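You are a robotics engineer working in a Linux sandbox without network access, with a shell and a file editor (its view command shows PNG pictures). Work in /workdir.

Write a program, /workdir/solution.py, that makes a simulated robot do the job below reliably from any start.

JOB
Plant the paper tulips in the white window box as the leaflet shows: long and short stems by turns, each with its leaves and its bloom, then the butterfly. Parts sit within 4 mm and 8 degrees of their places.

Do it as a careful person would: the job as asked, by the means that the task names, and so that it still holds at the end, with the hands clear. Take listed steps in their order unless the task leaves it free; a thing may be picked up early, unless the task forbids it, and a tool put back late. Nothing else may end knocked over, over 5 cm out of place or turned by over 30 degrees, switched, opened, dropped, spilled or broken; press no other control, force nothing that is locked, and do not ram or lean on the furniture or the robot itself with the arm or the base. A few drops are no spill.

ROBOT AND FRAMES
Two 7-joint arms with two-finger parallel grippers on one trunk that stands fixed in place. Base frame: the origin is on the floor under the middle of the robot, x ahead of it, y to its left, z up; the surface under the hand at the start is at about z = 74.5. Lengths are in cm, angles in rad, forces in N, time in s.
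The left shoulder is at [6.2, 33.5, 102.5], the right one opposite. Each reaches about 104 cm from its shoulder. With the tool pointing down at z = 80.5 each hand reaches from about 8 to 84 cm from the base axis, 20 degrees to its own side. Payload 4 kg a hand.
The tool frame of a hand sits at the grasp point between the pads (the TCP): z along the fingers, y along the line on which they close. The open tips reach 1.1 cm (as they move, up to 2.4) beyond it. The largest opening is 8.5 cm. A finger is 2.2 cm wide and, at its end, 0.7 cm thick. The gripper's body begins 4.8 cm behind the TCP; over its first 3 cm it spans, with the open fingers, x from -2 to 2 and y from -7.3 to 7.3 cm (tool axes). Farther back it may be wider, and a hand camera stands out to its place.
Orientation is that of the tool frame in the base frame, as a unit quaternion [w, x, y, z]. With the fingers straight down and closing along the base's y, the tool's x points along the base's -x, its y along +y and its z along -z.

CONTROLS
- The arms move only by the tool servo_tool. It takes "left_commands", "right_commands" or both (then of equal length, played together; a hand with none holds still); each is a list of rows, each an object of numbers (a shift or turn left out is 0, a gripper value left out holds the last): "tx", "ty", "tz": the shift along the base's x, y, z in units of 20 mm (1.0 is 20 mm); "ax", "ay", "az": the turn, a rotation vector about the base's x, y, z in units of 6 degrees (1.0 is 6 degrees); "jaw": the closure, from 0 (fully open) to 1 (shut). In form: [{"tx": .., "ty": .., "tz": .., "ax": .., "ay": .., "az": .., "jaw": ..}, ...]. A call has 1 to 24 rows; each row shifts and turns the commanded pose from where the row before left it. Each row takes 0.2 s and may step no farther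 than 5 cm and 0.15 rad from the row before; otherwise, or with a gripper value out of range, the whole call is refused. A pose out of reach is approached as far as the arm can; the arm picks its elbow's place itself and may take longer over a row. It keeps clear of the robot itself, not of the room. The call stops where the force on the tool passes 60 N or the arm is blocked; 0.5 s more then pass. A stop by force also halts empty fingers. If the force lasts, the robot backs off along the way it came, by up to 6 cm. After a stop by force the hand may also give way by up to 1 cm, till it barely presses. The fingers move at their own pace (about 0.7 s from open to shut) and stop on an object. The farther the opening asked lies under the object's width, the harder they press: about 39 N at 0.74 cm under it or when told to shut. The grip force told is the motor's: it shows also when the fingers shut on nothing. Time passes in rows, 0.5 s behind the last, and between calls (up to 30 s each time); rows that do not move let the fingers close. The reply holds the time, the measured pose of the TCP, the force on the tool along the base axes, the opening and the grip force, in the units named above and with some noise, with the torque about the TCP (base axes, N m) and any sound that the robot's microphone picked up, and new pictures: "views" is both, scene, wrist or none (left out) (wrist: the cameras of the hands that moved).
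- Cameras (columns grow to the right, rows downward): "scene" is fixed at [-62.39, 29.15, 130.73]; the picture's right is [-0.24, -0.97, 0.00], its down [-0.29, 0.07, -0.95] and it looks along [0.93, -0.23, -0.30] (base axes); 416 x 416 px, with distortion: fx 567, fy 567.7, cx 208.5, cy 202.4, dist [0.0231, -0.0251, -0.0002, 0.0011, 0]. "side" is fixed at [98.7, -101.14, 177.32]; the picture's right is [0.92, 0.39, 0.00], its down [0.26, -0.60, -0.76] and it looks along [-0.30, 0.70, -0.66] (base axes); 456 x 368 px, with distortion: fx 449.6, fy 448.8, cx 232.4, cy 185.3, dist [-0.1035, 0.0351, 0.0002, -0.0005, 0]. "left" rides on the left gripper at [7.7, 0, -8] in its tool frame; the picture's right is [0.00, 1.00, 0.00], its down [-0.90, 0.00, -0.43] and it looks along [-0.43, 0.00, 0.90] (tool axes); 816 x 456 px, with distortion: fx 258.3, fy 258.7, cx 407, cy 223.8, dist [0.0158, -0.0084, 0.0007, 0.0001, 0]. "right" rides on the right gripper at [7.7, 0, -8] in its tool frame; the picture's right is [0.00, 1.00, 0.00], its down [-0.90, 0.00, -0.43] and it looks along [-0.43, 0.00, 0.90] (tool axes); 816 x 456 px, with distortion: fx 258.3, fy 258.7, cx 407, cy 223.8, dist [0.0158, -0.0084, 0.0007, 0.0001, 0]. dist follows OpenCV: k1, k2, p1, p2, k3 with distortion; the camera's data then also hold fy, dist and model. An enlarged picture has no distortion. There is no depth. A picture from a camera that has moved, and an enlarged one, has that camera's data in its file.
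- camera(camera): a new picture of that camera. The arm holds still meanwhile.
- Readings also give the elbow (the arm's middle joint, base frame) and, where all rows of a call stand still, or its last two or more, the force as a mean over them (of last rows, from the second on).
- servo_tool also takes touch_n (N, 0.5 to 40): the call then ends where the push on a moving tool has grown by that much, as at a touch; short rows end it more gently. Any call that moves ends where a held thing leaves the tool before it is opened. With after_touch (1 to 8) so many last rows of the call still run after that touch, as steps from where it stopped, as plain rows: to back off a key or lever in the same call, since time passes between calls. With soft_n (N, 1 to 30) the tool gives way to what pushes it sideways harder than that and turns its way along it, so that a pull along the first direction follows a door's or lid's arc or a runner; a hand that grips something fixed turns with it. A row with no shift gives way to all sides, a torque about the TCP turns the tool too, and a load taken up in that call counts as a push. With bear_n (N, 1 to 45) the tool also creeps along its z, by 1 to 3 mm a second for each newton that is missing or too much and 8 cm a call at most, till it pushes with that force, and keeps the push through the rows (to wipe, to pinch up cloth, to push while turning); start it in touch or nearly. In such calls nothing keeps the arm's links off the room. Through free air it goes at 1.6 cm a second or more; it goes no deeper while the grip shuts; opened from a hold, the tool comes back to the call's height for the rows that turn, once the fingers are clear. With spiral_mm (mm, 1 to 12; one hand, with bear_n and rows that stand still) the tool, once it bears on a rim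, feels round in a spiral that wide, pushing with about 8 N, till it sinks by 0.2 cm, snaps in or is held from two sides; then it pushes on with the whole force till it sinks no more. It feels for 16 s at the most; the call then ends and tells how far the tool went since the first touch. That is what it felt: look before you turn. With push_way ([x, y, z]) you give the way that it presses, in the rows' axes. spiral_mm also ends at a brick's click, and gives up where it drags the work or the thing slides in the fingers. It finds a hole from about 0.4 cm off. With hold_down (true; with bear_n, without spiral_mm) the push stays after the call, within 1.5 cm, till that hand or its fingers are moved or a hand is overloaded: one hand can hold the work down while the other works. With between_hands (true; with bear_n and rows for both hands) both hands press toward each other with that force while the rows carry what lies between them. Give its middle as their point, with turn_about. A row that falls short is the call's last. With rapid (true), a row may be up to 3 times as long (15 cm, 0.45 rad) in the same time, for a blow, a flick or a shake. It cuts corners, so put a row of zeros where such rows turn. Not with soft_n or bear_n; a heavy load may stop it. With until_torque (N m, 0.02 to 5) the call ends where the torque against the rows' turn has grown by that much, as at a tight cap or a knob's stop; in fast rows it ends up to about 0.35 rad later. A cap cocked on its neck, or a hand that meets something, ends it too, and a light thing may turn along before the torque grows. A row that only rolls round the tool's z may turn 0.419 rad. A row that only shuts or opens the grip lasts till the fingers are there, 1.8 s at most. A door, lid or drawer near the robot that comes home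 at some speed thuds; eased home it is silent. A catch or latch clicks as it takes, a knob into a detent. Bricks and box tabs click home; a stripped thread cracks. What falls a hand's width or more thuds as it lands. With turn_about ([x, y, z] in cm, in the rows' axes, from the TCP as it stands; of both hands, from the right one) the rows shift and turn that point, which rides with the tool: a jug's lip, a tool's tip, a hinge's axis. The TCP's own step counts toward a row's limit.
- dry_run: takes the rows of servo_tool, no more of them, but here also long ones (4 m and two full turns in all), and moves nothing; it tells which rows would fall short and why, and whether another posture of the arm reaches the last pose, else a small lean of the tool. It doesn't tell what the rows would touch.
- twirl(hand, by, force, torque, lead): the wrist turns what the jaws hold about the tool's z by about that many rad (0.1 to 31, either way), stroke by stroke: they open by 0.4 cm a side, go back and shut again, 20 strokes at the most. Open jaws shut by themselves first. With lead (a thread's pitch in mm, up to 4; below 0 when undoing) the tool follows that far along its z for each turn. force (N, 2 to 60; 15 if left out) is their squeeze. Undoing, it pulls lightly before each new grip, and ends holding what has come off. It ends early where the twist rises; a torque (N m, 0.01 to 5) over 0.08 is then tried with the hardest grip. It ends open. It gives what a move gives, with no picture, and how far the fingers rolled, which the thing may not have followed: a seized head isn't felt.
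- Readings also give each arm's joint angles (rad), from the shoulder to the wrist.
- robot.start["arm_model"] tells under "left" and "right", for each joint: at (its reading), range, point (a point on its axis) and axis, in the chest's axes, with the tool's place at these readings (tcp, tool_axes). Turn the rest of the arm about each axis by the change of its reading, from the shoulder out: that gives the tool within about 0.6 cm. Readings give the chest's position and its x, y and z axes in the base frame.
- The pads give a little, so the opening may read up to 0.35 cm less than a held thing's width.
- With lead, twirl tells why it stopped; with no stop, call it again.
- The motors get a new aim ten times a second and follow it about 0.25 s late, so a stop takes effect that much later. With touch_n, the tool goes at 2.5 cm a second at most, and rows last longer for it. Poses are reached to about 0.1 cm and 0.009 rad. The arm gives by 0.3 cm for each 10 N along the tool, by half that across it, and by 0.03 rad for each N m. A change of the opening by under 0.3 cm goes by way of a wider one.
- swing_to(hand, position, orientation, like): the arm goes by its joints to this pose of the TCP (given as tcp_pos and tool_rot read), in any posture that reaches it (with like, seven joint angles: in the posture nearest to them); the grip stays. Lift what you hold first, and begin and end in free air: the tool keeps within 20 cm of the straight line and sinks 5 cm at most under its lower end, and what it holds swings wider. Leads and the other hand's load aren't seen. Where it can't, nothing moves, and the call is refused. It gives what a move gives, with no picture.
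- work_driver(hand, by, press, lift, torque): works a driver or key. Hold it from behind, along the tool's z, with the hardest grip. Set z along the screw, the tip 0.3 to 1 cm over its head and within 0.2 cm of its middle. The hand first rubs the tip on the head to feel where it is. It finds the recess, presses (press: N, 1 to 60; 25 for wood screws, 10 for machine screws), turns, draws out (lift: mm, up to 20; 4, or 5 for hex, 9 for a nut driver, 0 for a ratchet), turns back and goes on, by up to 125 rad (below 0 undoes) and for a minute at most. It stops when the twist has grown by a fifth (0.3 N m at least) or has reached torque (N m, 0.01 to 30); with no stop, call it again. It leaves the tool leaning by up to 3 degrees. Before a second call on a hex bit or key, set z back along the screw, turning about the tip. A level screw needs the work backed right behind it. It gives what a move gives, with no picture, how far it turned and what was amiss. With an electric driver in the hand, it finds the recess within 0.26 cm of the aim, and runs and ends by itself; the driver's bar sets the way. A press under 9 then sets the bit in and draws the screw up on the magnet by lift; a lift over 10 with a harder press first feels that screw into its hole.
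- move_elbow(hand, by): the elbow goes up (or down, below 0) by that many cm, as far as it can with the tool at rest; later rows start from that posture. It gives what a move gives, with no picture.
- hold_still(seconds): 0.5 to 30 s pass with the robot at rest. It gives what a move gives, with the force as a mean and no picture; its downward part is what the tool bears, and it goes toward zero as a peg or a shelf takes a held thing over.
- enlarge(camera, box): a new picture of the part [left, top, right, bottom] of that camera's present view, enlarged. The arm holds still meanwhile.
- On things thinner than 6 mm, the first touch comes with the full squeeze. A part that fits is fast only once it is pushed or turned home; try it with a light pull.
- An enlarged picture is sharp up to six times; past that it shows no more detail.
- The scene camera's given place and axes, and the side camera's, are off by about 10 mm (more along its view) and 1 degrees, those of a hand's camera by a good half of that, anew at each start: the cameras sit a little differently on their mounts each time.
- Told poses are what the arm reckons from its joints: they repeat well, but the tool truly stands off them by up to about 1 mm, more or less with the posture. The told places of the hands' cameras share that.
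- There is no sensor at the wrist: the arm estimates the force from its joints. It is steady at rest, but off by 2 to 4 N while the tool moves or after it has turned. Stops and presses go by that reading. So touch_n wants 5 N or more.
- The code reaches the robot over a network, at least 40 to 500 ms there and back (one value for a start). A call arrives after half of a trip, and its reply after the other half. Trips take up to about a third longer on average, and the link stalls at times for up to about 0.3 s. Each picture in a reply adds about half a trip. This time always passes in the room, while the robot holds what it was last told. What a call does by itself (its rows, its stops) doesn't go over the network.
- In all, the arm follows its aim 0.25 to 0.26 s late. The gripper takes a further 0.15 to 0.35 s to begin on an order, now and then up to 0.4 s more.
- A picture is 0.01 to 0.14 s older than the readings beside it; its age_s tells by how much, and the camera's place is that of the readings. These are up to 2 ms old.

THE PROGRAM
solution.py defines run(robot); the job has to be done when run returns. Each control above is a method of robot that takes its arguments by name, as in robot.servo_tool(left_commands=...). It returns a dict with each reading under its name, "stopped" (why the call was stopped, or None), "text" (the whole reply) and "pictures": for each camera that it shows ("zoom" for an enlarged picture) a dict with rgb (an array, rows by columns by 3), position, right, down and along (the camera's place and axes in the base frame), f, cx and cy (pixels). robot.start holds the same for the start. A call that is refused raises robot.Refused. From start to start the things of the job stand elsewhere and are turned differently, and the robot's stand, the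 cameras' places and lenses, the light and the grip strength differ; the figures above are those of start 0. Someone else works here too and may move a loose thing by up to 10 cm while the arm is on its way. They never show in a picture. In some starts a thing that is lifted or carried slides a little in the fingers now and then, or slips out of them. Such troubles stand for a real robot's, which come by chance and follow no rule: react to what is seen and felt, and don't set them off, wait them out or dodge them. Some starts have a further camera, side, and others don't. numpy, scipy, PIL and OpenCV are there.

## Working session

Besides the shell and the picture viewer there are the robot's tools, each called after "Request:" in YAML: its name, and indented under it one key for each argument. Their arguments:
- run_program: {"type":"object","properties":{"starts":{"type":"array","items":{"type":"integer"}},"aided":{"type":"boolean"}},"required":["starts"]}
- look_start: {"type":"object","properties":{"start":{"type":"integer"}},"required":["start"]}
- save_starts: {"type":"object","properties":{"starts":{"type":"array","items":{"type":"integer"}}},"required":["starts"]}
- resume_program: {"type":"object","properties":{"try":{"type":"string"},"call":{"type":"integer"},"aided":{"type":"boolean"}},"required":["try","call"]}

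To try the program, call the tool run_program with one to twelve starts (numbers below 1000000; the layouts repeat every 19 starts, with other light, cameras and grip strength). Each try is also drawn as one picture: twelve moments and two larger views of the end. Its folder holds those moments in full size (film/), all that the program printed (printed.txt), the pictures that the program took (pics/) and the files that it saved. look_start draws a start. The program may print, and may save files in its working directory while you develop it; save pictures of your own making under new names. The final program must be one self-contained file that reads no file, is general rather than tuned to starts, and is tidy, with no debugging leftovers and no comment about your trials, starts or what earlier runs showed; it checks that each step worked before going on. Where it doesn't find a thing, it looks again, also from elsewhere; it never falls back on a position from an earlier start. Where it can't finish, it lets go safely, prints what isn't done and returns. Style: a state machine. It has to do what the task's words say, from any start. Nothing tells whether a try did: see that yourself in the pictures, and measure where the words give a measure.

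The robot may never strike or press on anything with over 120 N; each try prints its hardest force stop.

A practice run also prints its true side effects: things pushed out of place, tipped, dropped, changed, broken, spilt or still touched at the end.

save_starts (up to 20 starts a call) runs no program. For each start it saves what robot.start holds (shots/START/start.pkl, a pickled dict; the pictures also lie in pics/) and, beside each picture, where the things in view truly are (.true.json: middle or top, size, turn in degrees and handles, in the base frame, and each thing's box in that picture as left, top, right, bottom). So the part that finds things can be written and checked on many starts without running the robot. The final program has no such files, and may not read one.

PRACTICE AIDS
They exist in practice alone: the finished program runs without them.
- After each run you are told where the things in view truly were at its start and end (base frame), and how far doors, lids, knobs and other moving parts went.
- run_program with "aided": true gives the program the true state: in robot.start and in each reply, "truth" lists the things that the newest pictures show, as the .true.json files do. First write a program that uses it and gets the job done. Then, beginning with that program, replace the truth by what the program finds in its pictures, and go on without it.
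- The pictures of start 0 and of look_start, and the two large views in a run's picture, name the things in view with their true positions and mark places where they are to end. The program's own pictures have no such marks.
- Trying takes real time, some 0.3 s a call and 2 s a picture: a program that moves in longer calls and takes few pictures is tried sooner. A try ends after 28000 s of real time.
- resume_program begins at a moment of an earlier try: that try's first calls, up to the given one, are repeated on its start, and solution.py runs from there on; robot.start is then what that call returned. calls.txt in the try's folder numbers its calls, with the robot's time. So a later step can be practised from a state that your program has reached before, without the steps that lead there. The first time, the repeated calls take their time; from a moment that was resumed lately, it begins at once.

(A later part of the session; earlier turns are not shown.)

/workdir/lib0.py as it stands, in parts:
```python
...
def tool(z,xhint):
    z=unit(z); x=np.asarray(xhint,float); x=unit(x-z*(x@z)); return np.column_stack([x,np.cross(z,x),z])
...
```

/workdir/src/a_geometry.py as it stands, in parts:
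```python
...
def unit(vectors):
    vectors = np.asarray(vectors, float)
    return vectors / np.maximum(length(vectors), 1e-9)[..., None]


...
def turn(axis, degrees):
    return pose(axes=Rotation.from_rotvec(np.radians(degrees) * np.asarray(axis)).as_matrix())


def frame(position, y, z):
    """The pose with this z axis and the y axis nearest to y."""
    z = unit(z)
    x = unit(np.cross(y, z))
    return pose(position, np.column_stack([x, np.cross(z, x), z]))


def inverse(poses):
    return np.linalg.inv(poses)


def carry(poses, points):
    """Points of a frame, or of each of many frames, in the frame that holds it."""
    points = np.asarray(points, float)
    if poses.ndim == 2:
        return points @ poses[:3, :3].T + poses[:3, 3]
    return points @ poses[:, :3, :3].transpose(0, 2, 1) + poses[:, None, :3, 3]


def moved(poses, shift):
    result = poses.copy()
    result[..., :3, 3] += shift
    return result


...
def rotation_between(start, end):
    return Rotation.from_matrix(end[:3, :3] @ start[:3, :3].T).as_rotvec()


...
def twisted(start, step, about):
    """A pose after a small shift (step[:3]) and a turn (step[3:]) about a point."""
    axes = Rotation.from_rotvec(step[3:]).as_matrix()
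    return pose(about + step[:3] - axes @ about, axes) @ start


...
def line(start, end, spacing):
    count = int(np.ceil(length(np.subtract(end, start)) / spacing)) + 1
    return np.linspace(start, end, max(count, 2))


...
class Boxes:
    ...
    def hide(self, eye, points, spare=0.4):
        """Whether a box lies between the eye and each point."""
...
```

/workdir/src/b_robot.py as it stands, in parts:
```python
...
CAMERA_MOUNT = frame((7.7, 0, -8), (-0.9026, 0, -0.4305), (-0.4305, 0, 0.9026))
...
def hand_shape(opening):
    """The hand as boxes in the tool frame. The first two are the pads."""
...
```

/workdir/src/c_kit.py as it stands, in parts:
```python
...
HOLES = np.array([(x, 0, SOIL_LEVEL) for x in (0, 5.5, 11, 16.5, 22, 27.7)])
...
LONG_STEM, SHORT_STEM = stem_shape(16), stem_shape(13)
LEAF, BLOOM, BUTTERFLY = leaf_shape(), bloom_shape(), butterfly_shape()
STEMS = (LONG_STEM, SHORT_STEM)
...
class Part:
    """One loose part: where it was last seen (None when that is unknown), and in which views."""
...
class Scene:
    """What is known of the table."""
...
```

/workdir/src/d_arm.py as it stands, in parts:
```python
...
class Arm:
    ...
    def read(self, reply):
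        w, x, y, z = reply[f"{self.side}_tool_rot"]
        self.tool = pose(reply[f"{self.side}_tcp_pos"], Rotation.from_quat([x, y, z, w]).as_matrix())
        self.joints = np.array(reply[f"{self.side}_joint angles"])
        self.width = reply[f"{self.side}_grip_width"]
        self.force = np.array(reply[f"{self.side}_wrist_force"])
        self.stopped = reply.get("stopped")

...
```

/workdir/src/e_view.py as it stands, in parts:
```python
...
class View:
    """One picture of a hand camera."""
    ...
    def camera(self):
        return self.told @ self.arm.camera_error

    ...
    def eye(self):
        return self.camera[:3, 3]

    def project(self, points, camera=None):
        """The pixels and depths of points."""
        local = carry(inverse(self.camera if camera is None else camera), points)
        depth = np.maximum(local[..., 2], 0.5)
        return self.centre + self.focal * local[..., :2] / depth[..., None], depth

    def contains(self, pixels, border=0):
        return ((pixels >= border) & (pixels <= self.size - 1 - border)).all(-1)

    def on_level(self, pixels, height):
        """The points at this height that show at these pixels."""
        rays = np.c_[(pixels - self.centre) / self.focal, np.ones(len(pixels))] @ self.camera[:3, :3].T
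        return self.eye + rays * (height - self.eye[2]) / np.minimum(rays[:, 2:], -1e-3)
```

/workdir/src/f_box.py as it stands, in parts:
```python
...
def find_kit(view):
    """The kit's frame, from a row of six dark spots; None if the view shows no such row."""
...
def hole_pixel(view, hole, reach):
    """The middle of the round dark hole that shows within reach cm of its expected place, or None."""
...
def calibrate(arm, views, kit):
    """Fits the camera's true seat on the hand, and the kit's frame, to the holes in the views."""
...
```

View /workdir/tmp/a.png

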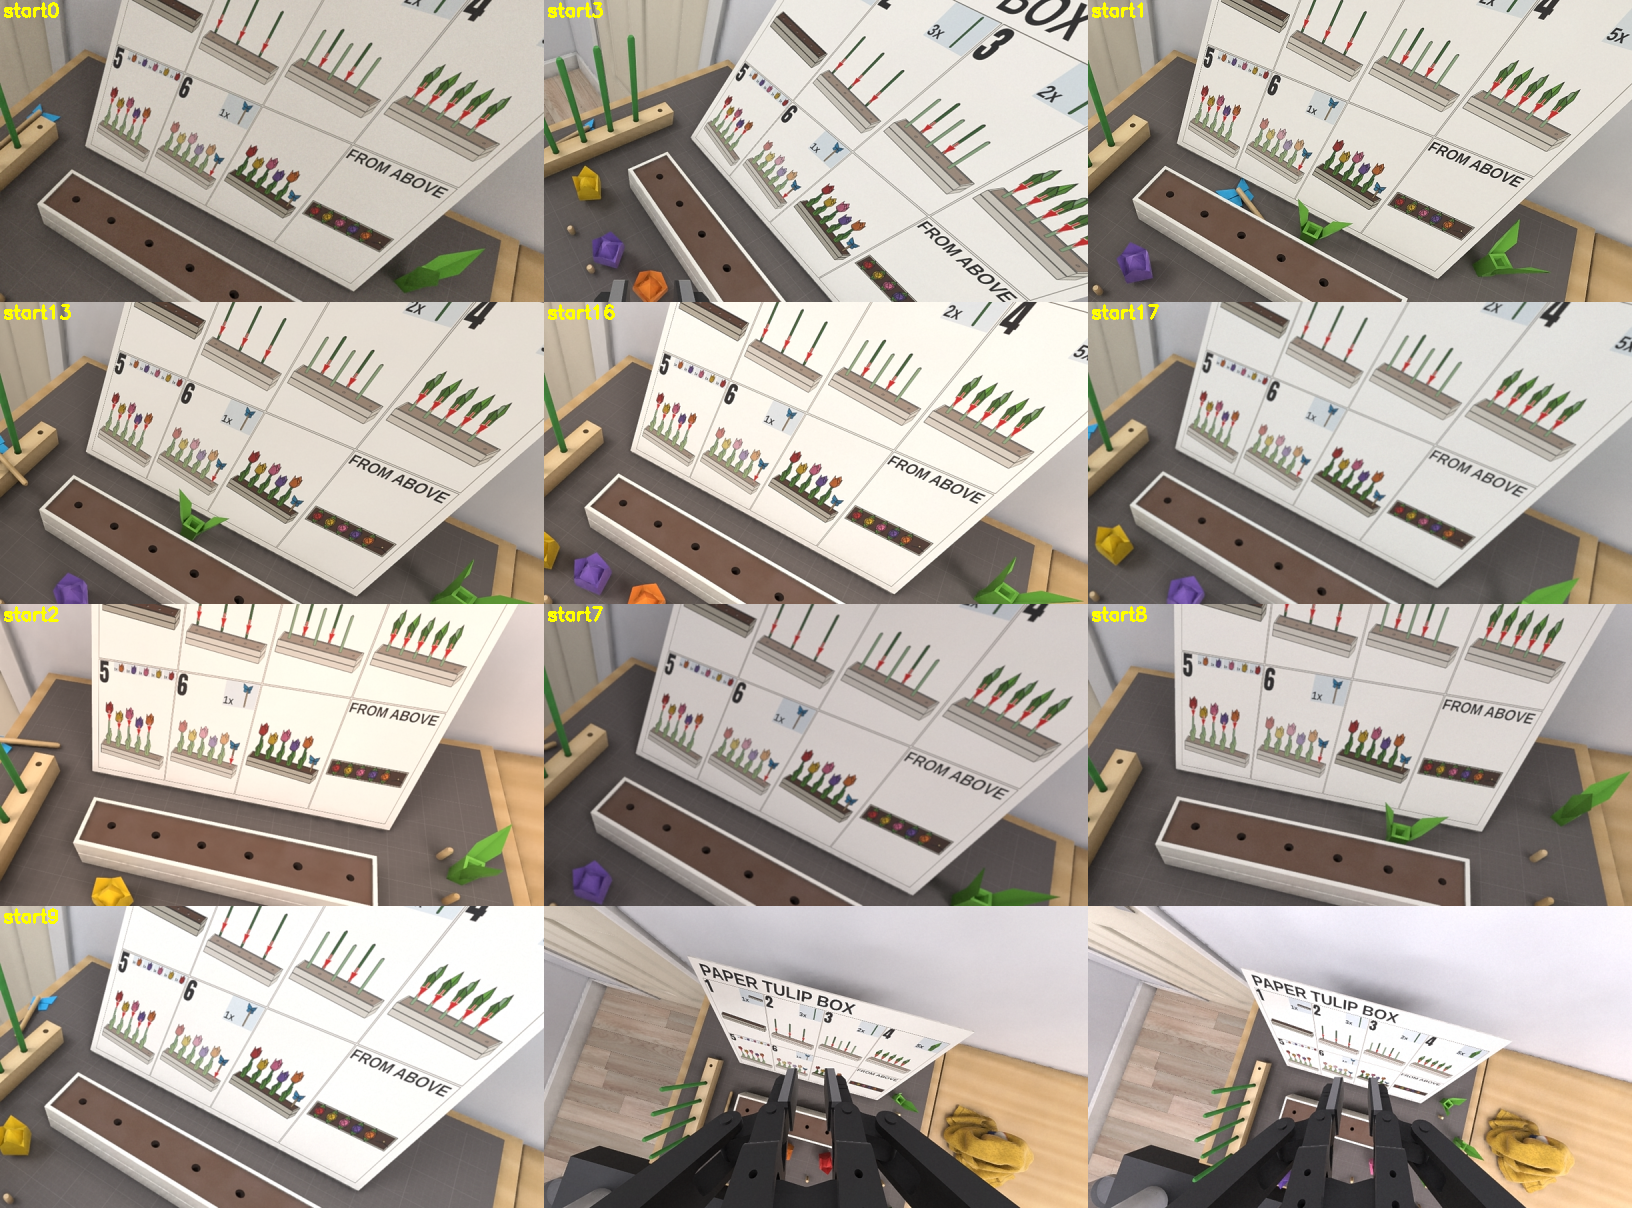

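View /workdir/tmp/b.png

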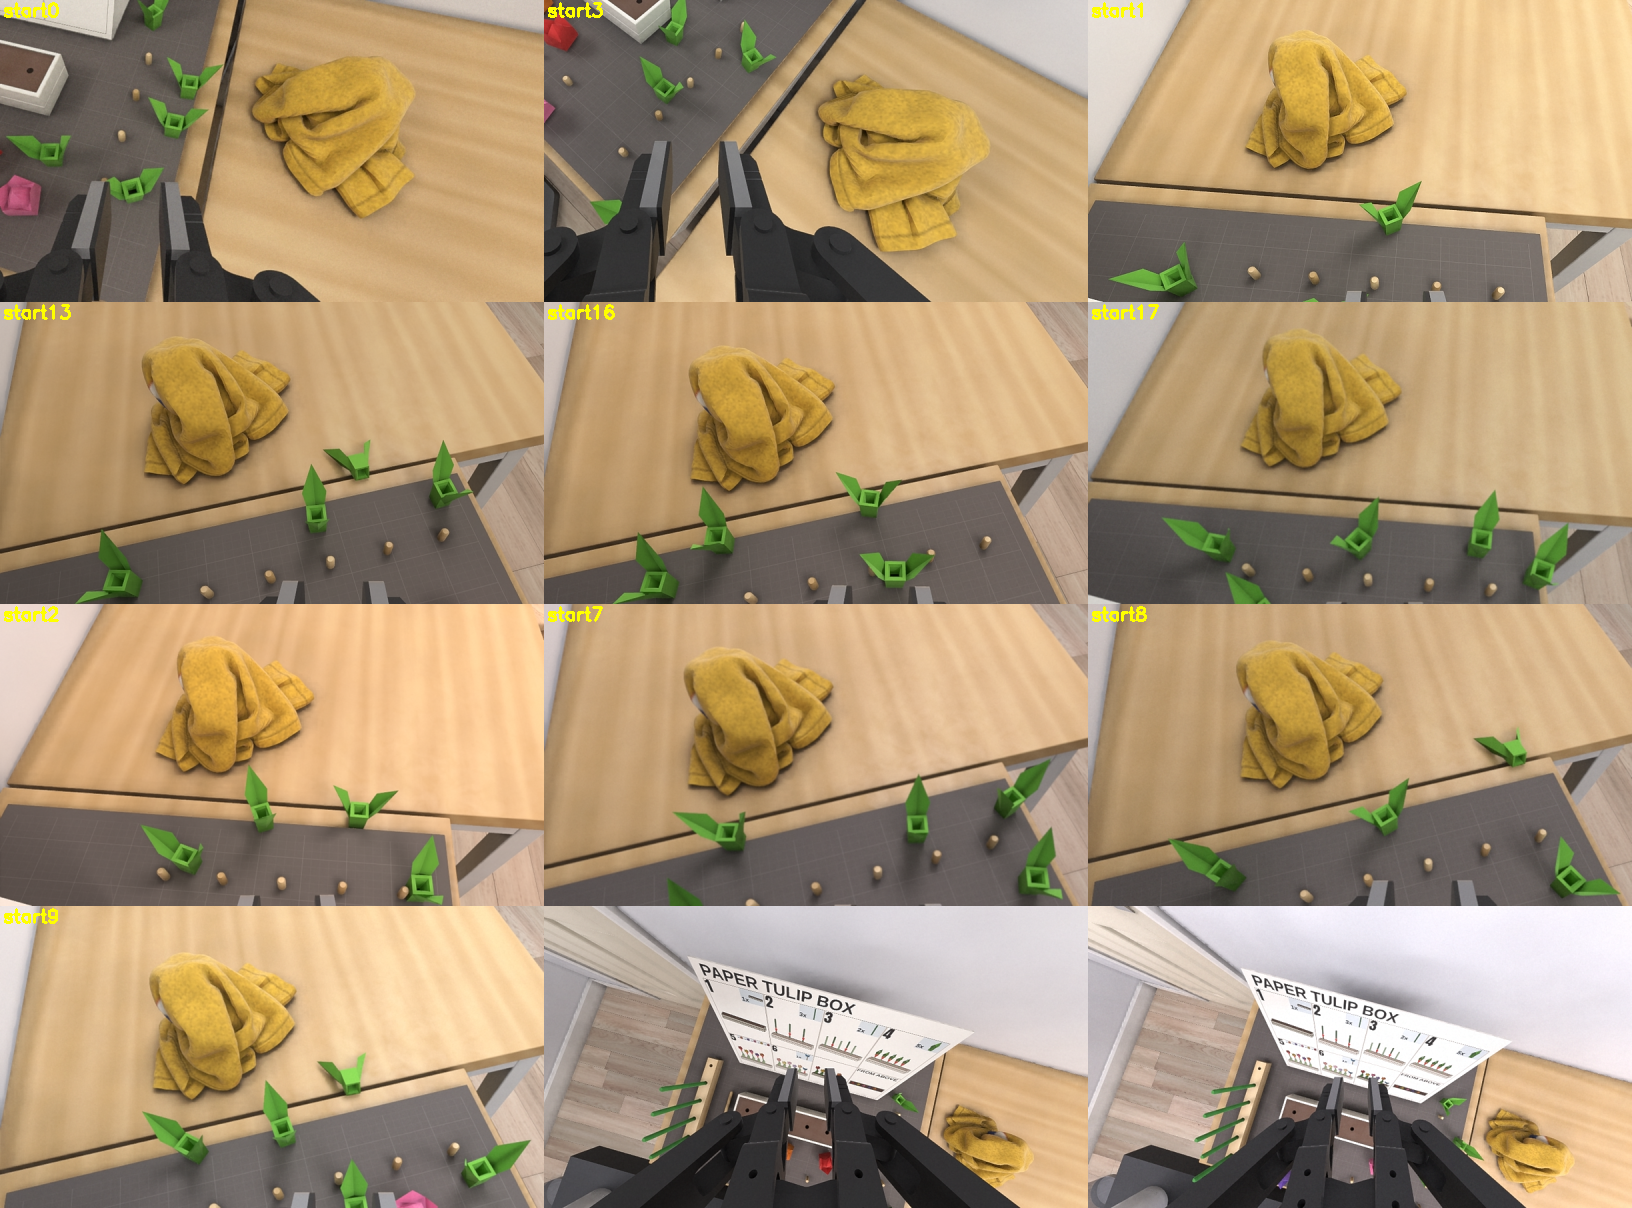

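```bash
cd /workdir && cat > off.py <<'E'
import glob,pickle,json,time,sys,types
exec(''.join(open(f).read() for f in sorted(glob.glob('/workdir/src/[a-z]_*.py'))))
np.set_printoptions(precision=2,suppress=True,linewidth=190)
def truth(s):
    T={}
    for f in glob.glob(f'/workdir/shots/{s%19}/pics/*.true.json'):
        for t in json.load(open(f))['things']: T[(t['name'],tuple(t['centre']))]=t
    return list(T.values())
def true_kit(s):
    st=[t for t in truth(s) if t['name']=='short paper stem'];yaw=st[0]['yaw'];R=turn(Z,yaw)
    c=np.mean([t['centre'] for t in st],0);c[2]=75.4
    return moved(R,c+carry(R,(14,14,0)))
def mkviews(L,arm):
    V=[]
    for d in L:
        v=View.__new__(View);v.__dict__.update(d);v.arm=arm;v.cache={};V.append(v)
    return V
def load(d,cal=True):
    arm=types.SimpleNamespace(camera_error=np.eye(4),side='right')
    V=mkviews(pickle.load(open(d+'/wide.pkl','rb')),arm);S=Scene();S.kit=find_kit(V[0])
    if cal and S.kit is not None: S.kit=calibrate(arm,V,S.kit)
    return S,V,arm
RUNS=[d for d in sorted(glob.glob('/workdir/runs/01[01]_*')) if not d.endswith(('t10','t14'))]
def num(d): return int(d.split('start')[-1])
def save(name,ims,cols,scale=1.0):
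    ims=[cv2.resize(np.ascontiguousarray(i[...,::-1]),None,fx=scale,fy=scale,interpolation=cv2.INTER_AREA if scale<1 else cv2.INTER_CUBIC) for i in ims]
    H=max(i.shape[0] for i in ims);W=max(i.shape[1] for i in ims);M=np.zeros(((len(ims)+cols-1)//cols*H,cols*W,3),np.uint8)
    for k,i in enumerate(ims): M[k//cols*H:k//cols*H+i.shape[0],k%cols*W:k%cols*W+i.shape[1]]=i
    cv2.imwrite('/workdir/tmp/'+name,M)
E
cat > tmp/t5.py <<'E'
exec(open('/workdir/off.py').read())
for d in RUNS:
    S,V,arm=load(d);K=true_kit(num(d))
    obs=[(v,i,p) for v in V for i,h in enumerate(carry(S.kit,HOLES)) for p in [hole_pixel(v,h,.4)] if p is not None]
    out=[]
    for mode in (0,1,.5):
        def res(x):
            E=twisted(np.eye(4),x[:6],np.zeros(3));P=twisted(S.kit,np.r_[x[6:9],0,0,x[9]],S.kit[:3,3]);o=[]
            for v,i,p in obs:
                c=v.told.copy();c[:3,3]+=mode*((v.tool@CAMERA_MOUNT)[:3,3]-c[:3,3])
                uv,dep=v.project(carry(P,HOLES[i]),c@E);o.append((uv-p)*dep/v.focal)
            return np.r_[np.concatenate(o),x[:3]*.03,x[3:6]*1.5]
        f=least_squares(res,np.zeros(10),loss='soft_l1',f_scale=.05);out.append(np.sqrt(np.mean(f.fun[:-6]**2)).round(3))
        if mode==0: e=S.kit[:3,3]+f.x[6:9]-K[:3,3];x=f.x;r=f.fun[:-6].reshape(-1,2)
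    print(num(d),len(obs),out,e,S.kit[:3,3]-K[:3,3],x[:3],arm.camera_error[:3,3],np.degrees(x[3:6]),np.degrees(rotation_between(np.eye(4),arm.camera_error)))
    print('    ',[np.round(r[[o[0] is v for o in obs]].mean(0),2).tolist() for v in V if any(o[0] is v for o in obs)])
E
python tmp/t5.py
```

```text
0 53 [np.float64(0.019), np.float64(0.046), np.float64(0.03)] [0.   0.07 0.04] [-0.    0.07  0.04] [0.43 0.09 0.56] [0.44 0.09 0.55] [-0.31 -0.2  -0.62] [-0.31 -0.22 -0.62]
     [[-0.01, 0.01], [0.02, -0.0], [-0.01, -0.0], [-0.04, 0.0], [0.02, 0.0], [-0.02, -0.01], [0.04, -0.01], [-0.02, -0.0], [0.01, 0.01]]
3 54 [np.float64(0.011), np.float64(0.02), np.float64(0.013)] [0.04 0.04 0.01] [0.05 0.03 0.01] [ 0.02 -0.13  0.74] [ 0.03 -0.14  0.74] [ 0.48  0.7  -0.28] [ 0.46  0.7  -0.28]
     [[0.0, -0.01], [-0.0, 0.0], [0.01, 0.01], [-0.0, -0.0], [-0.0, -0.01], [0.0, 0.02], [-0.0, 0.01], [-0.01, -0.01], [0.0, -0.01]]
1 49 [np.float64(0.11), np.float64(0.111), np.float64(0.11)] [-0.08 -0.02 -0.03] [-0.15 -0.04 -0.06] [-0.22  0.24 -0.31] [-0.25  0.28 -0.26] [ 0.26 -0.08  0.2 ] [ 0.2  -0.08  0.24]
     [[0.03, 0.02], [0.05, -0.04], [-0.03, -0.02], [-0.03, -0.01], [0.01, 0.03], [0.02, 0.02], [-0.04, -0.03], [-0.01, 0.01], [-1.05, 0.09]]
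13 49 [np.float64(0.014), np.float64(0.032), np.float64(0.018)] [-0.13  0.03  0.01] [-0.13  0.03  0.  ] [0.18 0.23 0.84] [0.2  0.24 0.83] [ 0.31  0.57 -0.35] [ 0.33  0.54 -0.35]
     [[0.01, 0.0], [-0.0, -0.0], [0.0, -0.0], [-0.01, -0.01], [0.01, -0.0], [0.0, 0.02], [-0.01, 0.02], [-0.01, -0.03], [0.02, -0.01]]
16 50 [np.float64(0.019), np.float64(0.025), np.float64(0.02)] [-0.06  0.15 -0.01] [-0.07  0.15 -0.01] [0.03 0.07 0.22] [0.02 0.05 0.21] [ 0.33  0.21 -0.74] [ 0.3   0.22 -0.73]
     [[0.01, 0.01], [0.01, -0.0], [-0.01, -0.03], [-0.01, -0.01], [0.01, 0.04], [-0.01, -0.0], [0.01, -0.01], [0.01, 0.0], [-0.04, 0.02]]
17 47 [np.float64(0.018), np.float64(0.014), np.float64(0.014)] [ 0.08 -0.05 -0.02] [ 0.06 -0.06 -0.03] [ 0.47 -0.02 -0.06] [ 0.46 -0.02 -0.04] [ 0.19 -0.09 -0.12] [ 0.16 -0.07 -0.12]
     [[0.01, 0.0], [0.03, -0.01], [-0.01, -0.02], [0.0, -0.01], [-0.01, 0.01], [0.01, 0.03], [-0.01, 0.02], [-0.04, -0.0]]
2 48 [np.float64(0.015), np.float64(0.031), np.float64(0.019)] [-0.05 -0.01 -0.02] [-0.04  0.   -0.02] [ 0.53  0.37 -0.39] [ 0.52  0.34 -0.4 ] [ 0.59 -0.1   0.37] [ 0.57 -0.09  0.37]
     [[0.0, 0.0], [-0.0, -0.0], [-0.01, -0.01], [0.02, -0.02], [0.0, 0.02], [-0.01, 0.03], [-0.0, -0.01], [-0.0, -0.01]]
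7 49 [np.float64(0.019), np.float64(0.026), np.float64(0.015)] [ 0.09  0.03 -0.09] [ 0.09  0.03 -0.07] [-0.15 -0.28  1.28] [-0.15 -0.31  1.27] [0.72 0.32 0.52] [0.69 0.33 0.51]
     [[0.02, -0.01], [0.0, -0.0], [-0.01, 0.0], [-0.02, -0.01], [0.04, -0.01], [0.01, 0.02], [-0.03, 0.02], [-0.01, -0.01], [0.02, -0.04]]
8 49 [np.float64(0.035), np.float64(0.039), np.float64(0.036)] [-0.14 -0.03  0.04] [-0.11 -0.02  0.03] [0.16 0.11 0.51] [0.15 0.16 0.48] [-0.47  0.25  0.15] [-0.35  0.27  0.16]
     [[-0.04, -0.01], [-0.03, 0.07], [0.02, 0.02], [-0.01, -0.02], [0.02, -0.0], [-0.04, -0.01], [0.06, -0.02], [0.02, -0.0], [0.01, 0.0]]
9 49 [np.float64(0.014), np.float64(0.036), np.float64(0.021)] [ 0.06 -0.04 -0.02] [ 0.05 -0.04 -0.02] [ 0.02 -0.08  0.51] [ 0.03 -0.08  0.51] [ 0.2  -0.67  0.15] [ 0.19 -0.69  0.15]
     [[0.01, 0.0], [-0.01, -0.0], [0.01, 0.0], [-0.0, 0.01], [0.02, -0.0], [-0.03, -0.0], [0.0, 0.01], [0.0, -0.02], [0.01, 0.0]]
```

```bash
cd /workdir && cat >> off.py <<'E'
def true_parts(s):
    out=[]
    for t in truth(s):
        n=t['name'];sh=LONG_STEM if 'long' in n else SHORT_STEM if 'short' in n else LEAF if 'leaf' in n else BLOOM if 'tulip' in n else BUTTERFLY
        col='green' if sh in (LONG_STEM,SHORT_STEM,LEAF) else n.split()[0]
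        P=moved(turn(Z,t['yaw']),np.array(t['centre'])-t['size'][2]/2*Z) if t['tilt']<5 else None
        p=Part(n,sh,col,P);p.t=t;out.append(p)
    return out
def sil(v,shape,P,pieces=None):
    m=np.zeros(v.rgb.shape[:2],np.uint8)
    for pc in (pieces or shape.pieces):
        cv2.fillConvexPoly(m,cv2.convexHull(np.round(v.project(carry(P,pc))[0]*16).astype(np.int32)),1,shift=4)
    return m
E
cat > tmp/t6.py <<'E'
exec(open('/workdir/off.py').read())
def st(px):
    h=cv2.cvtColor(np.vstack(px)[None].astype(np.float32)/255,cv2.COLOR_RGB2HSV)[0];h[h[:,0]>345,0]-=360
    return '%3d %3d %3d|%2d %2d|%2d %2d'%(*np.percentile(h[:,0],[4,50,96]),*np.percentile(h[:,1]*100,[4,70]),*np.percentile(h[:,2]*99,[4,96]))
R={}
for d in RUNS:
    S,V,arm=load(d);A={}
    for v in V:
        hand=hand_shape(2.0)
        for p in true_parts(num(d)):
            if p.place is None: continue
            if hand.hide(carry(inverse(v.tool),v.eye),carry(inverse(v.tool)@p.place,p.shape.corners)).any(): continue
            m=cv2.erode(sil(v,p.shape,p.place),np.ones((4,4)))>0
            A.setdefault('stem' if p.shape in STEMS else p.colour,[]).append(v.rgb[m])
        for n,pts in (('soil',line((2,1.5,4.5),(26,1.5,4.5),.5)),('rack',line((-12.9,-15,2.65),(-12.9,8,2.65),.5)),('table',line((56,-20,-2),(56,-5,-2),.5)),('mat',line((-8,-21,0),(30,-21,0),.5)),('cloth',line((65,8,3),(72,12,3),.5))):
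            P=carry(S.kit,pts);uv=v.project(P)[0];ok=v.contains(uv)&~hand.hide(carry(inverse(v.tool),v.eye),carry(inverse(v.tool),P));uv=uv[ok].round().astype(int)
            A.setdefault(n,[]).append(v.rgb[uv[:,1],uv[:,0]])
        b=cv2.cvtColor(v.rgb.astype(np.float32)/255,cv2.COLOR_RGB2HSV);m=(b[...,0]>170)&(b[...,0]<235)&(b[...,1]>.4)&(b[...,2]>.2);A.setdefault('blue',[]).append(v.rgb[cv2.erode(m.astype(np.uint8),np.ones((3,3)))>0])
    for k,x in A.items(): R.setdefault(k,[]).append(st(x))
for k,x in R.items(): print('%-7s'%k,'  '.join(x[:5]));print(' '*7,'  '.join(x[5:]))
S,V,arm=load(RUNS[2]);save('a.png',[v.rgb for v in V[1:]],2)
E
python tmp/t6.py
```

```text
stem     35 111 115|35 56|26 60   35 115 118|31 52|29 68   35 113 116|32 54|30 79   35 112 114|34 55|29 67   34 112 114|34 54|29 73
         37 115 119|29 52|32 72   31 109 112|37 54|32 88   34 114 118|31 51|29 61   35 114 118|31 53|27 63   36 116 120|29 52|32 74
green    85  94  97|53 68|23 57   83  97  99|42 65|28 71   92  96  97|47 65|29 79   88  94  96|52 66|27 62   61  94  96|40 66|28 70
         92  97  99|52 64|31 67   79  92  94|51 65|33 76   77  96  98|41 65|23 59   84  96  98|46 64|26 62   91  97  99|51 64|29 68
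red       0   1   3|67 77|39 64    0   1   2|65 74|44 72    0   1   2|62 76|49 83    0   1   2|64 77|39 71    0   1   3|62 76|43 76
          0   1   3|64 75|43 68    1   1   3|66 77|54 84    0   0   8|38 76|38 64    0   0   1|66 74|43 67    0   0   2|63 74|45 71
pink    -13 341 344|45 55|43 78  335 337 341|44 51|57 86  -13 339 344|41 52|61 99  340 341 344|45 54|50 84  -14 341 344|45 54|58 86
        335 337 341|44 51|50 83  -14 342 344|45 53|66 99  335 338 340|46 54|39 78  335 338 341|44 53|52 79  334 337 339|43 52|49 85
purple  262 266 279|36 49|27 57  259 262 269|41 49|36 68  261 264 268|39 49|39 74  264 266 272|39 49|34 62  263 265 275|38 49|38 69
        259 261 265|42 50|42 71  267 270 275|40 48|50 76  260 262 266|42 52|35 62  260 261 267|41 52|37 69  259 261 265|42 51|40 72
soil     17  21  24|32 38|33 41   17  20  22|28 32|37 46   19  21  23|30 35|43 50   18  20  22|33 37|38 45   17  19  21|32 36|38 46
         17  19  22|28 32|38 46   17  19  20|35 39|47 56   14  17  19|28 33|31 39   14  18  21|28 33|33 44   15  18  21|26 31|39 46
rack     34  36  39|31 35|60 79   35  37  39|27 31|72 93   36  38  43|25 32|75 99   34  35  38|30 35|60 90   34  35  37|30 34|69 95
         36  38  41|25 30|71 91   32  33  46|26 36|83 99   33  34  36|29 32|59 81   34  35  37|26 31|66 89   35  36  38|26 30|70 92
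table    32  34  47|34 40|68 80   33  34  35|31 35|79 92   33  35  84|33 37|54 97   32  34  92|35 48|37 86   32  33  51|34 38|66 94
         33  35  91|31 36|54 87   30  32  91|33 42|51 99   29  31  80|31 36|43 88   31  33  95|33 38|35 82   32  34  95|30 37|44 94
mat      11  24 275|12 18|26 60   10  21 338| 6  9|30 73   12  23 340|10 15|40 92   17  22  44|13 15|39 78    1  18 341|12 15|37 75
          0  14  29| 6  9|29 63    1  16  21|14 18|46 77    0   6  14| 7 10|26 41   -7  11 263| 6  9|31 57   -9   2 261| 5  8|36 59
cloth    40  41  42|67 71|60 79   41  42  43|62 68|68 83   41  42  42|65 69|75 88   40  40  41|66 70|67 83   40  41  41|67 70|69 85
         42  42  43|65 67|70 86   38  39  40|68 70|81 99   39  40  41|66 68|63 75   40  41  42|64 68|63 79   41  42  42|64 67|70 86
blue    197 199 201|59 73|39 72  199 200 202|54 74|33 88  198 199 200|58 73|55 89  197 198 199|58 72|57 83  199 200 201|59 73|52 92
        198 200 202|61 73|59 92  197 199 200|61 70|70 97  201 202 204|62 75|47 75  199 200 203|59 73|52 92  200 201 203|62 74|53 91
yellow   41  44  46|73 88|41 73   43  45  47|72 87|45 83   43  45  46|69 87|54 95   41  44  45|72 89|46 84   41  43  45|65 88|46 88
         43  45  47|70 86|54 86   40  42  44|72 87|47 99   41  44  45|71 86|42 76   42  44  46|71 86|45 78   44  45  46|72 85|51 87
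orange   21  23  25|69 83|43 74   21  24  25|68 80|52 90   21  23  25|66 81|53 96   20  23  25|67 83|52 90   19  23  25|64 81|55 87
         22  24  25|66 79|50 83   20  23  27|70 81|71 99   17  22  24|66 82|46 82   21  23  25|69 80|48 81   20  23  25|68 80|55 93
```

View /workdir/tmp/a.png

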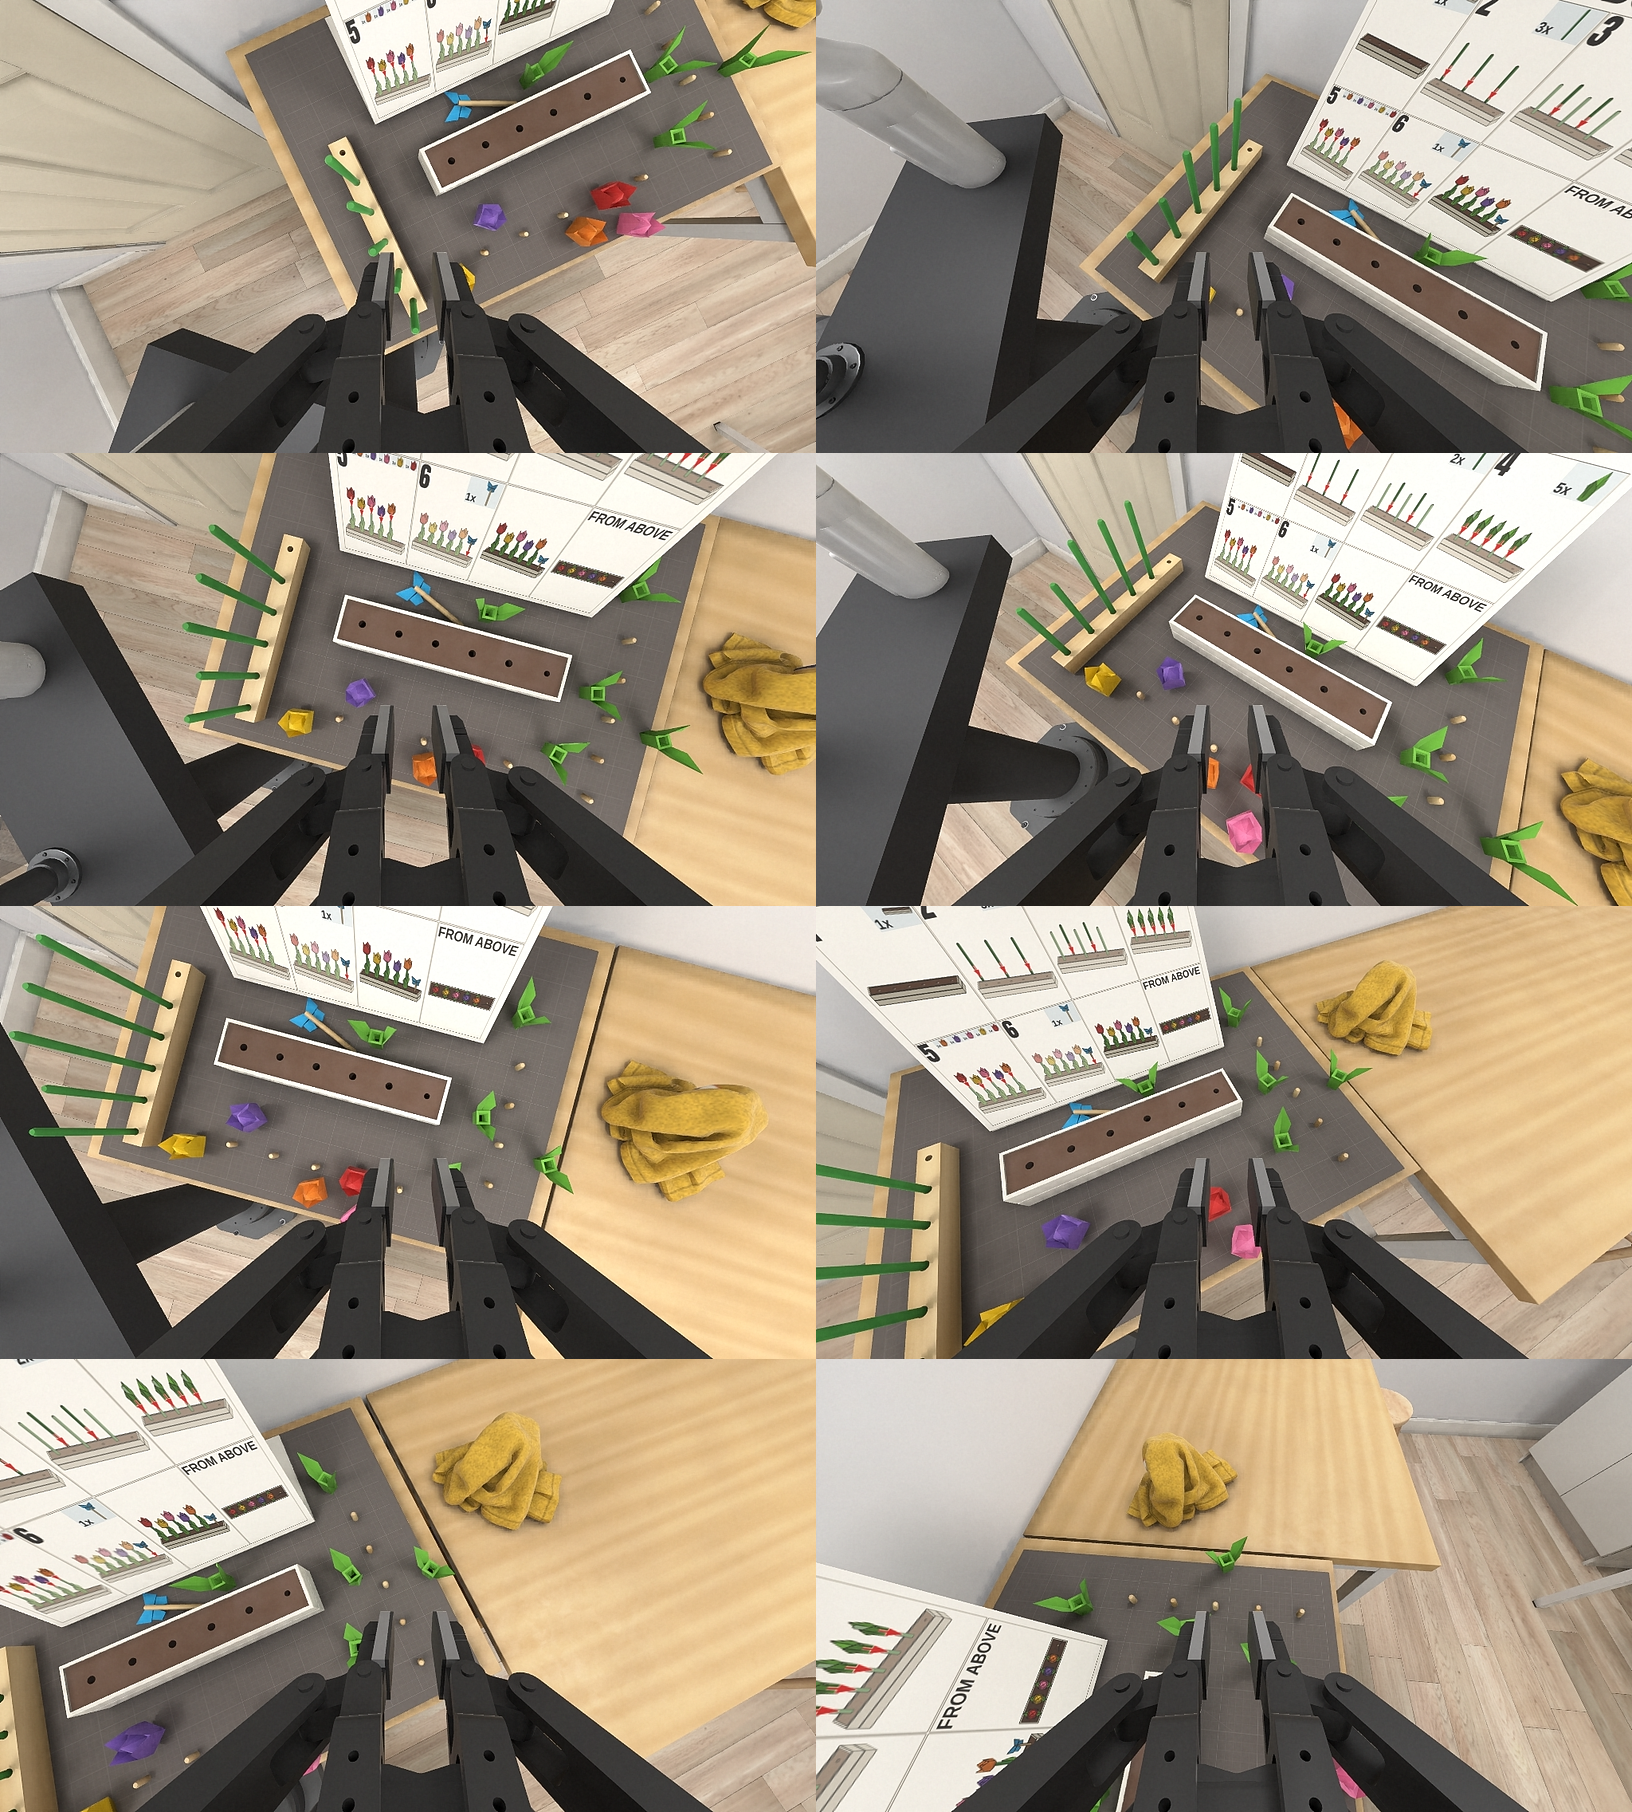

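```bash
cd /workdir && cat > tmp/t7.py <<'E'
exec(open('/workdir/off.py').read())
from scipy.spatial import Delaunay
for n,sh,com in (('leaf',LEAF,(0,0,2.4)),('bloom',BLOOM,(0,0,2.3)),('fly',BUTTERFLY,(0,.3,6.8))):
    H=ConvexHull(sh.corners);E={}
    for eq,sx in zip(H.equations,H.simplices): E.setdefault(tuple(np.round(eq[:3],2)),[]).extend(sx)
    for nrm,ix in E.items():
        nrm=unit(nrm);F=frame((0,0,0),np.cross(nrm,(.3,.5,.8)),nrm);P=carry(inverse(F),sh.corners[ix])[:,:2];c=carry(inverse(F),com)[:2]
        try: m=-(ConvexHull(P).equations@np.r_[c,1]).max()
        except Exception: continue
        if m>.05 and nrm[0]>=0: print(n,nrm,round(m,2),round((sh.corners[ix[0]]-com)@nrm,2))
S,V,arm=load(RUNS[2])
v=V[2];print(v.on_level(np.array([[233,116.],[0,148],[165,440]]),74.0),V[4].on_level(np.array([[177,83.],[60,450]]),74))
def tri(*obs):
    A=np.zeros((3,3));b=np.zeros(3)
    for v,u,w in obs:
        d=unit(v.camera[:3,:3]@np.r_[(np.array([u,w])-v.centre)/v.focal,1]);M=np.eye(3)-np.outer(d,d);A+=M;b+=M@v.eye
    return np.linalg.solve(A,b)
print('chest corner',tri((V[2],233,116),(V[4],177,83),(V[3],36,121),(V[1],150,343)))
K=inverse(S.kit)
print('cloth',carry(K,V[5].on_level(np.array([[611,157.],[690,292],[655,275],[725,245],[700,180]]),73.3)))
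print('table corner',carry(K,tri((V[6],602,272),(V[8],516,203))),'neighbour corner',carry(K,tri((V[6],717,394),(V[8],622,208))),carry(K,tri((V[6],437,64),(V[7],366,40),(V[8],208,178))))
E
python tmp/t7.py; grep -A22 "== 1[0138] " tmp/all.txt | grep -E "==|leaf" | awk '$NF>5 || /==/' | cut -c1-100
```

```text
leaf [-0.   -0.94 -0.35] 0.65 1.66
leaf [ 0.    0.94 -0.35] 0.65 1.66
leaf [ 1.  -0.  -0.1] 1.31 1.11
leaf [ 0.  0. -1.] 0.88 2.4
bloom [ 1.   -0.   -0.05] 1.07 1.71
bloom [-0.   -1.   -0.05] 1.07 1.71
bloom [ 0.65 -0.65  0.41] 0.12 2.3
bloom [0.65 0.65 0.41] 0.12 2.3
bloom [-0.    1.   -0.05] 1.07 1.71
bloom [-0. -0.  1.] 1.31 2.7
bloom [-0. -0. -1.] 0.85 2.3
fly [ 0.    0.99 -0.1 ] 1.28 0.74
fly [ 0.55 -0.83 -0.  ] 0.24 0.64
[[ 17.04  45.24  74.  ]
 [-28.53  44.34  74.  ]
 [ 15.96 -10.12  74.  ]] [[ 16.6   45.74  74.  ]
 [ 17.13 -21.27  74.  ]]
chest corner [16.45 45.87 73.87]
cloth [[57.15 14.69 -2.04]
 [76.06 -4.23 -2.04]
 [69.57 -2.96 -2.04]
 [79.79  5.1  -2.04]
 [72.86 14.79 -2.04]]
table corner [ 53.77 -25.18  -4.77] neighbour corner [ 53.26 -43.54  -2.58] [53.4  34.46 -2.73]
== 10 [50.39, 35.76, 102.7] [44.73, -10.96, 105.08] [0.001, 0.0, 1.0, 0.0] [0.001, 0.0, 1.0, 0.0] [-
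    paper leaf pair [41.6, -56.6, 74.5] [2.6, 7.0, 7.0] -87.0 108 
== 11 [40.4, 21.98, 108.92] [45.2, -8.49, 106.99] [0.0, 0.0, 1.0, 0.001] [0.0, 0.0, 1.0, -0.001] [0.
== 12 [52.11, 40.12, 102.94] [37.46, -3.79, 102.62] [-0.001, 0.0, 1.0, 0.0] [0.0, 0.0, 1.0, 0.0] [0.
== 13 [52.03, 15.99, 103.79] [48.43, -24.66, 103.78] [0.001, -0.001, 1.0, 0.0] [0.001, 0.0, 1.0, 0.0
    paper leaf pair [91.9, -51.6, 74.5] [2.6, 7.0, 7.0] -44.0 108 
== 14 [47.62, 26.23, 108.49] [51.85, -16.32, 103.04] [0.001, -0.001, 1.0, 0.001] [0.0, 0.0, 1.0, 0.0
== 18 [43.58, 32.59, 108.66] [44.9, -9.86, 109.36] [0.0, -0.003, 1.0, -0.001] [-0.001, -0.001, 1.0, 
```

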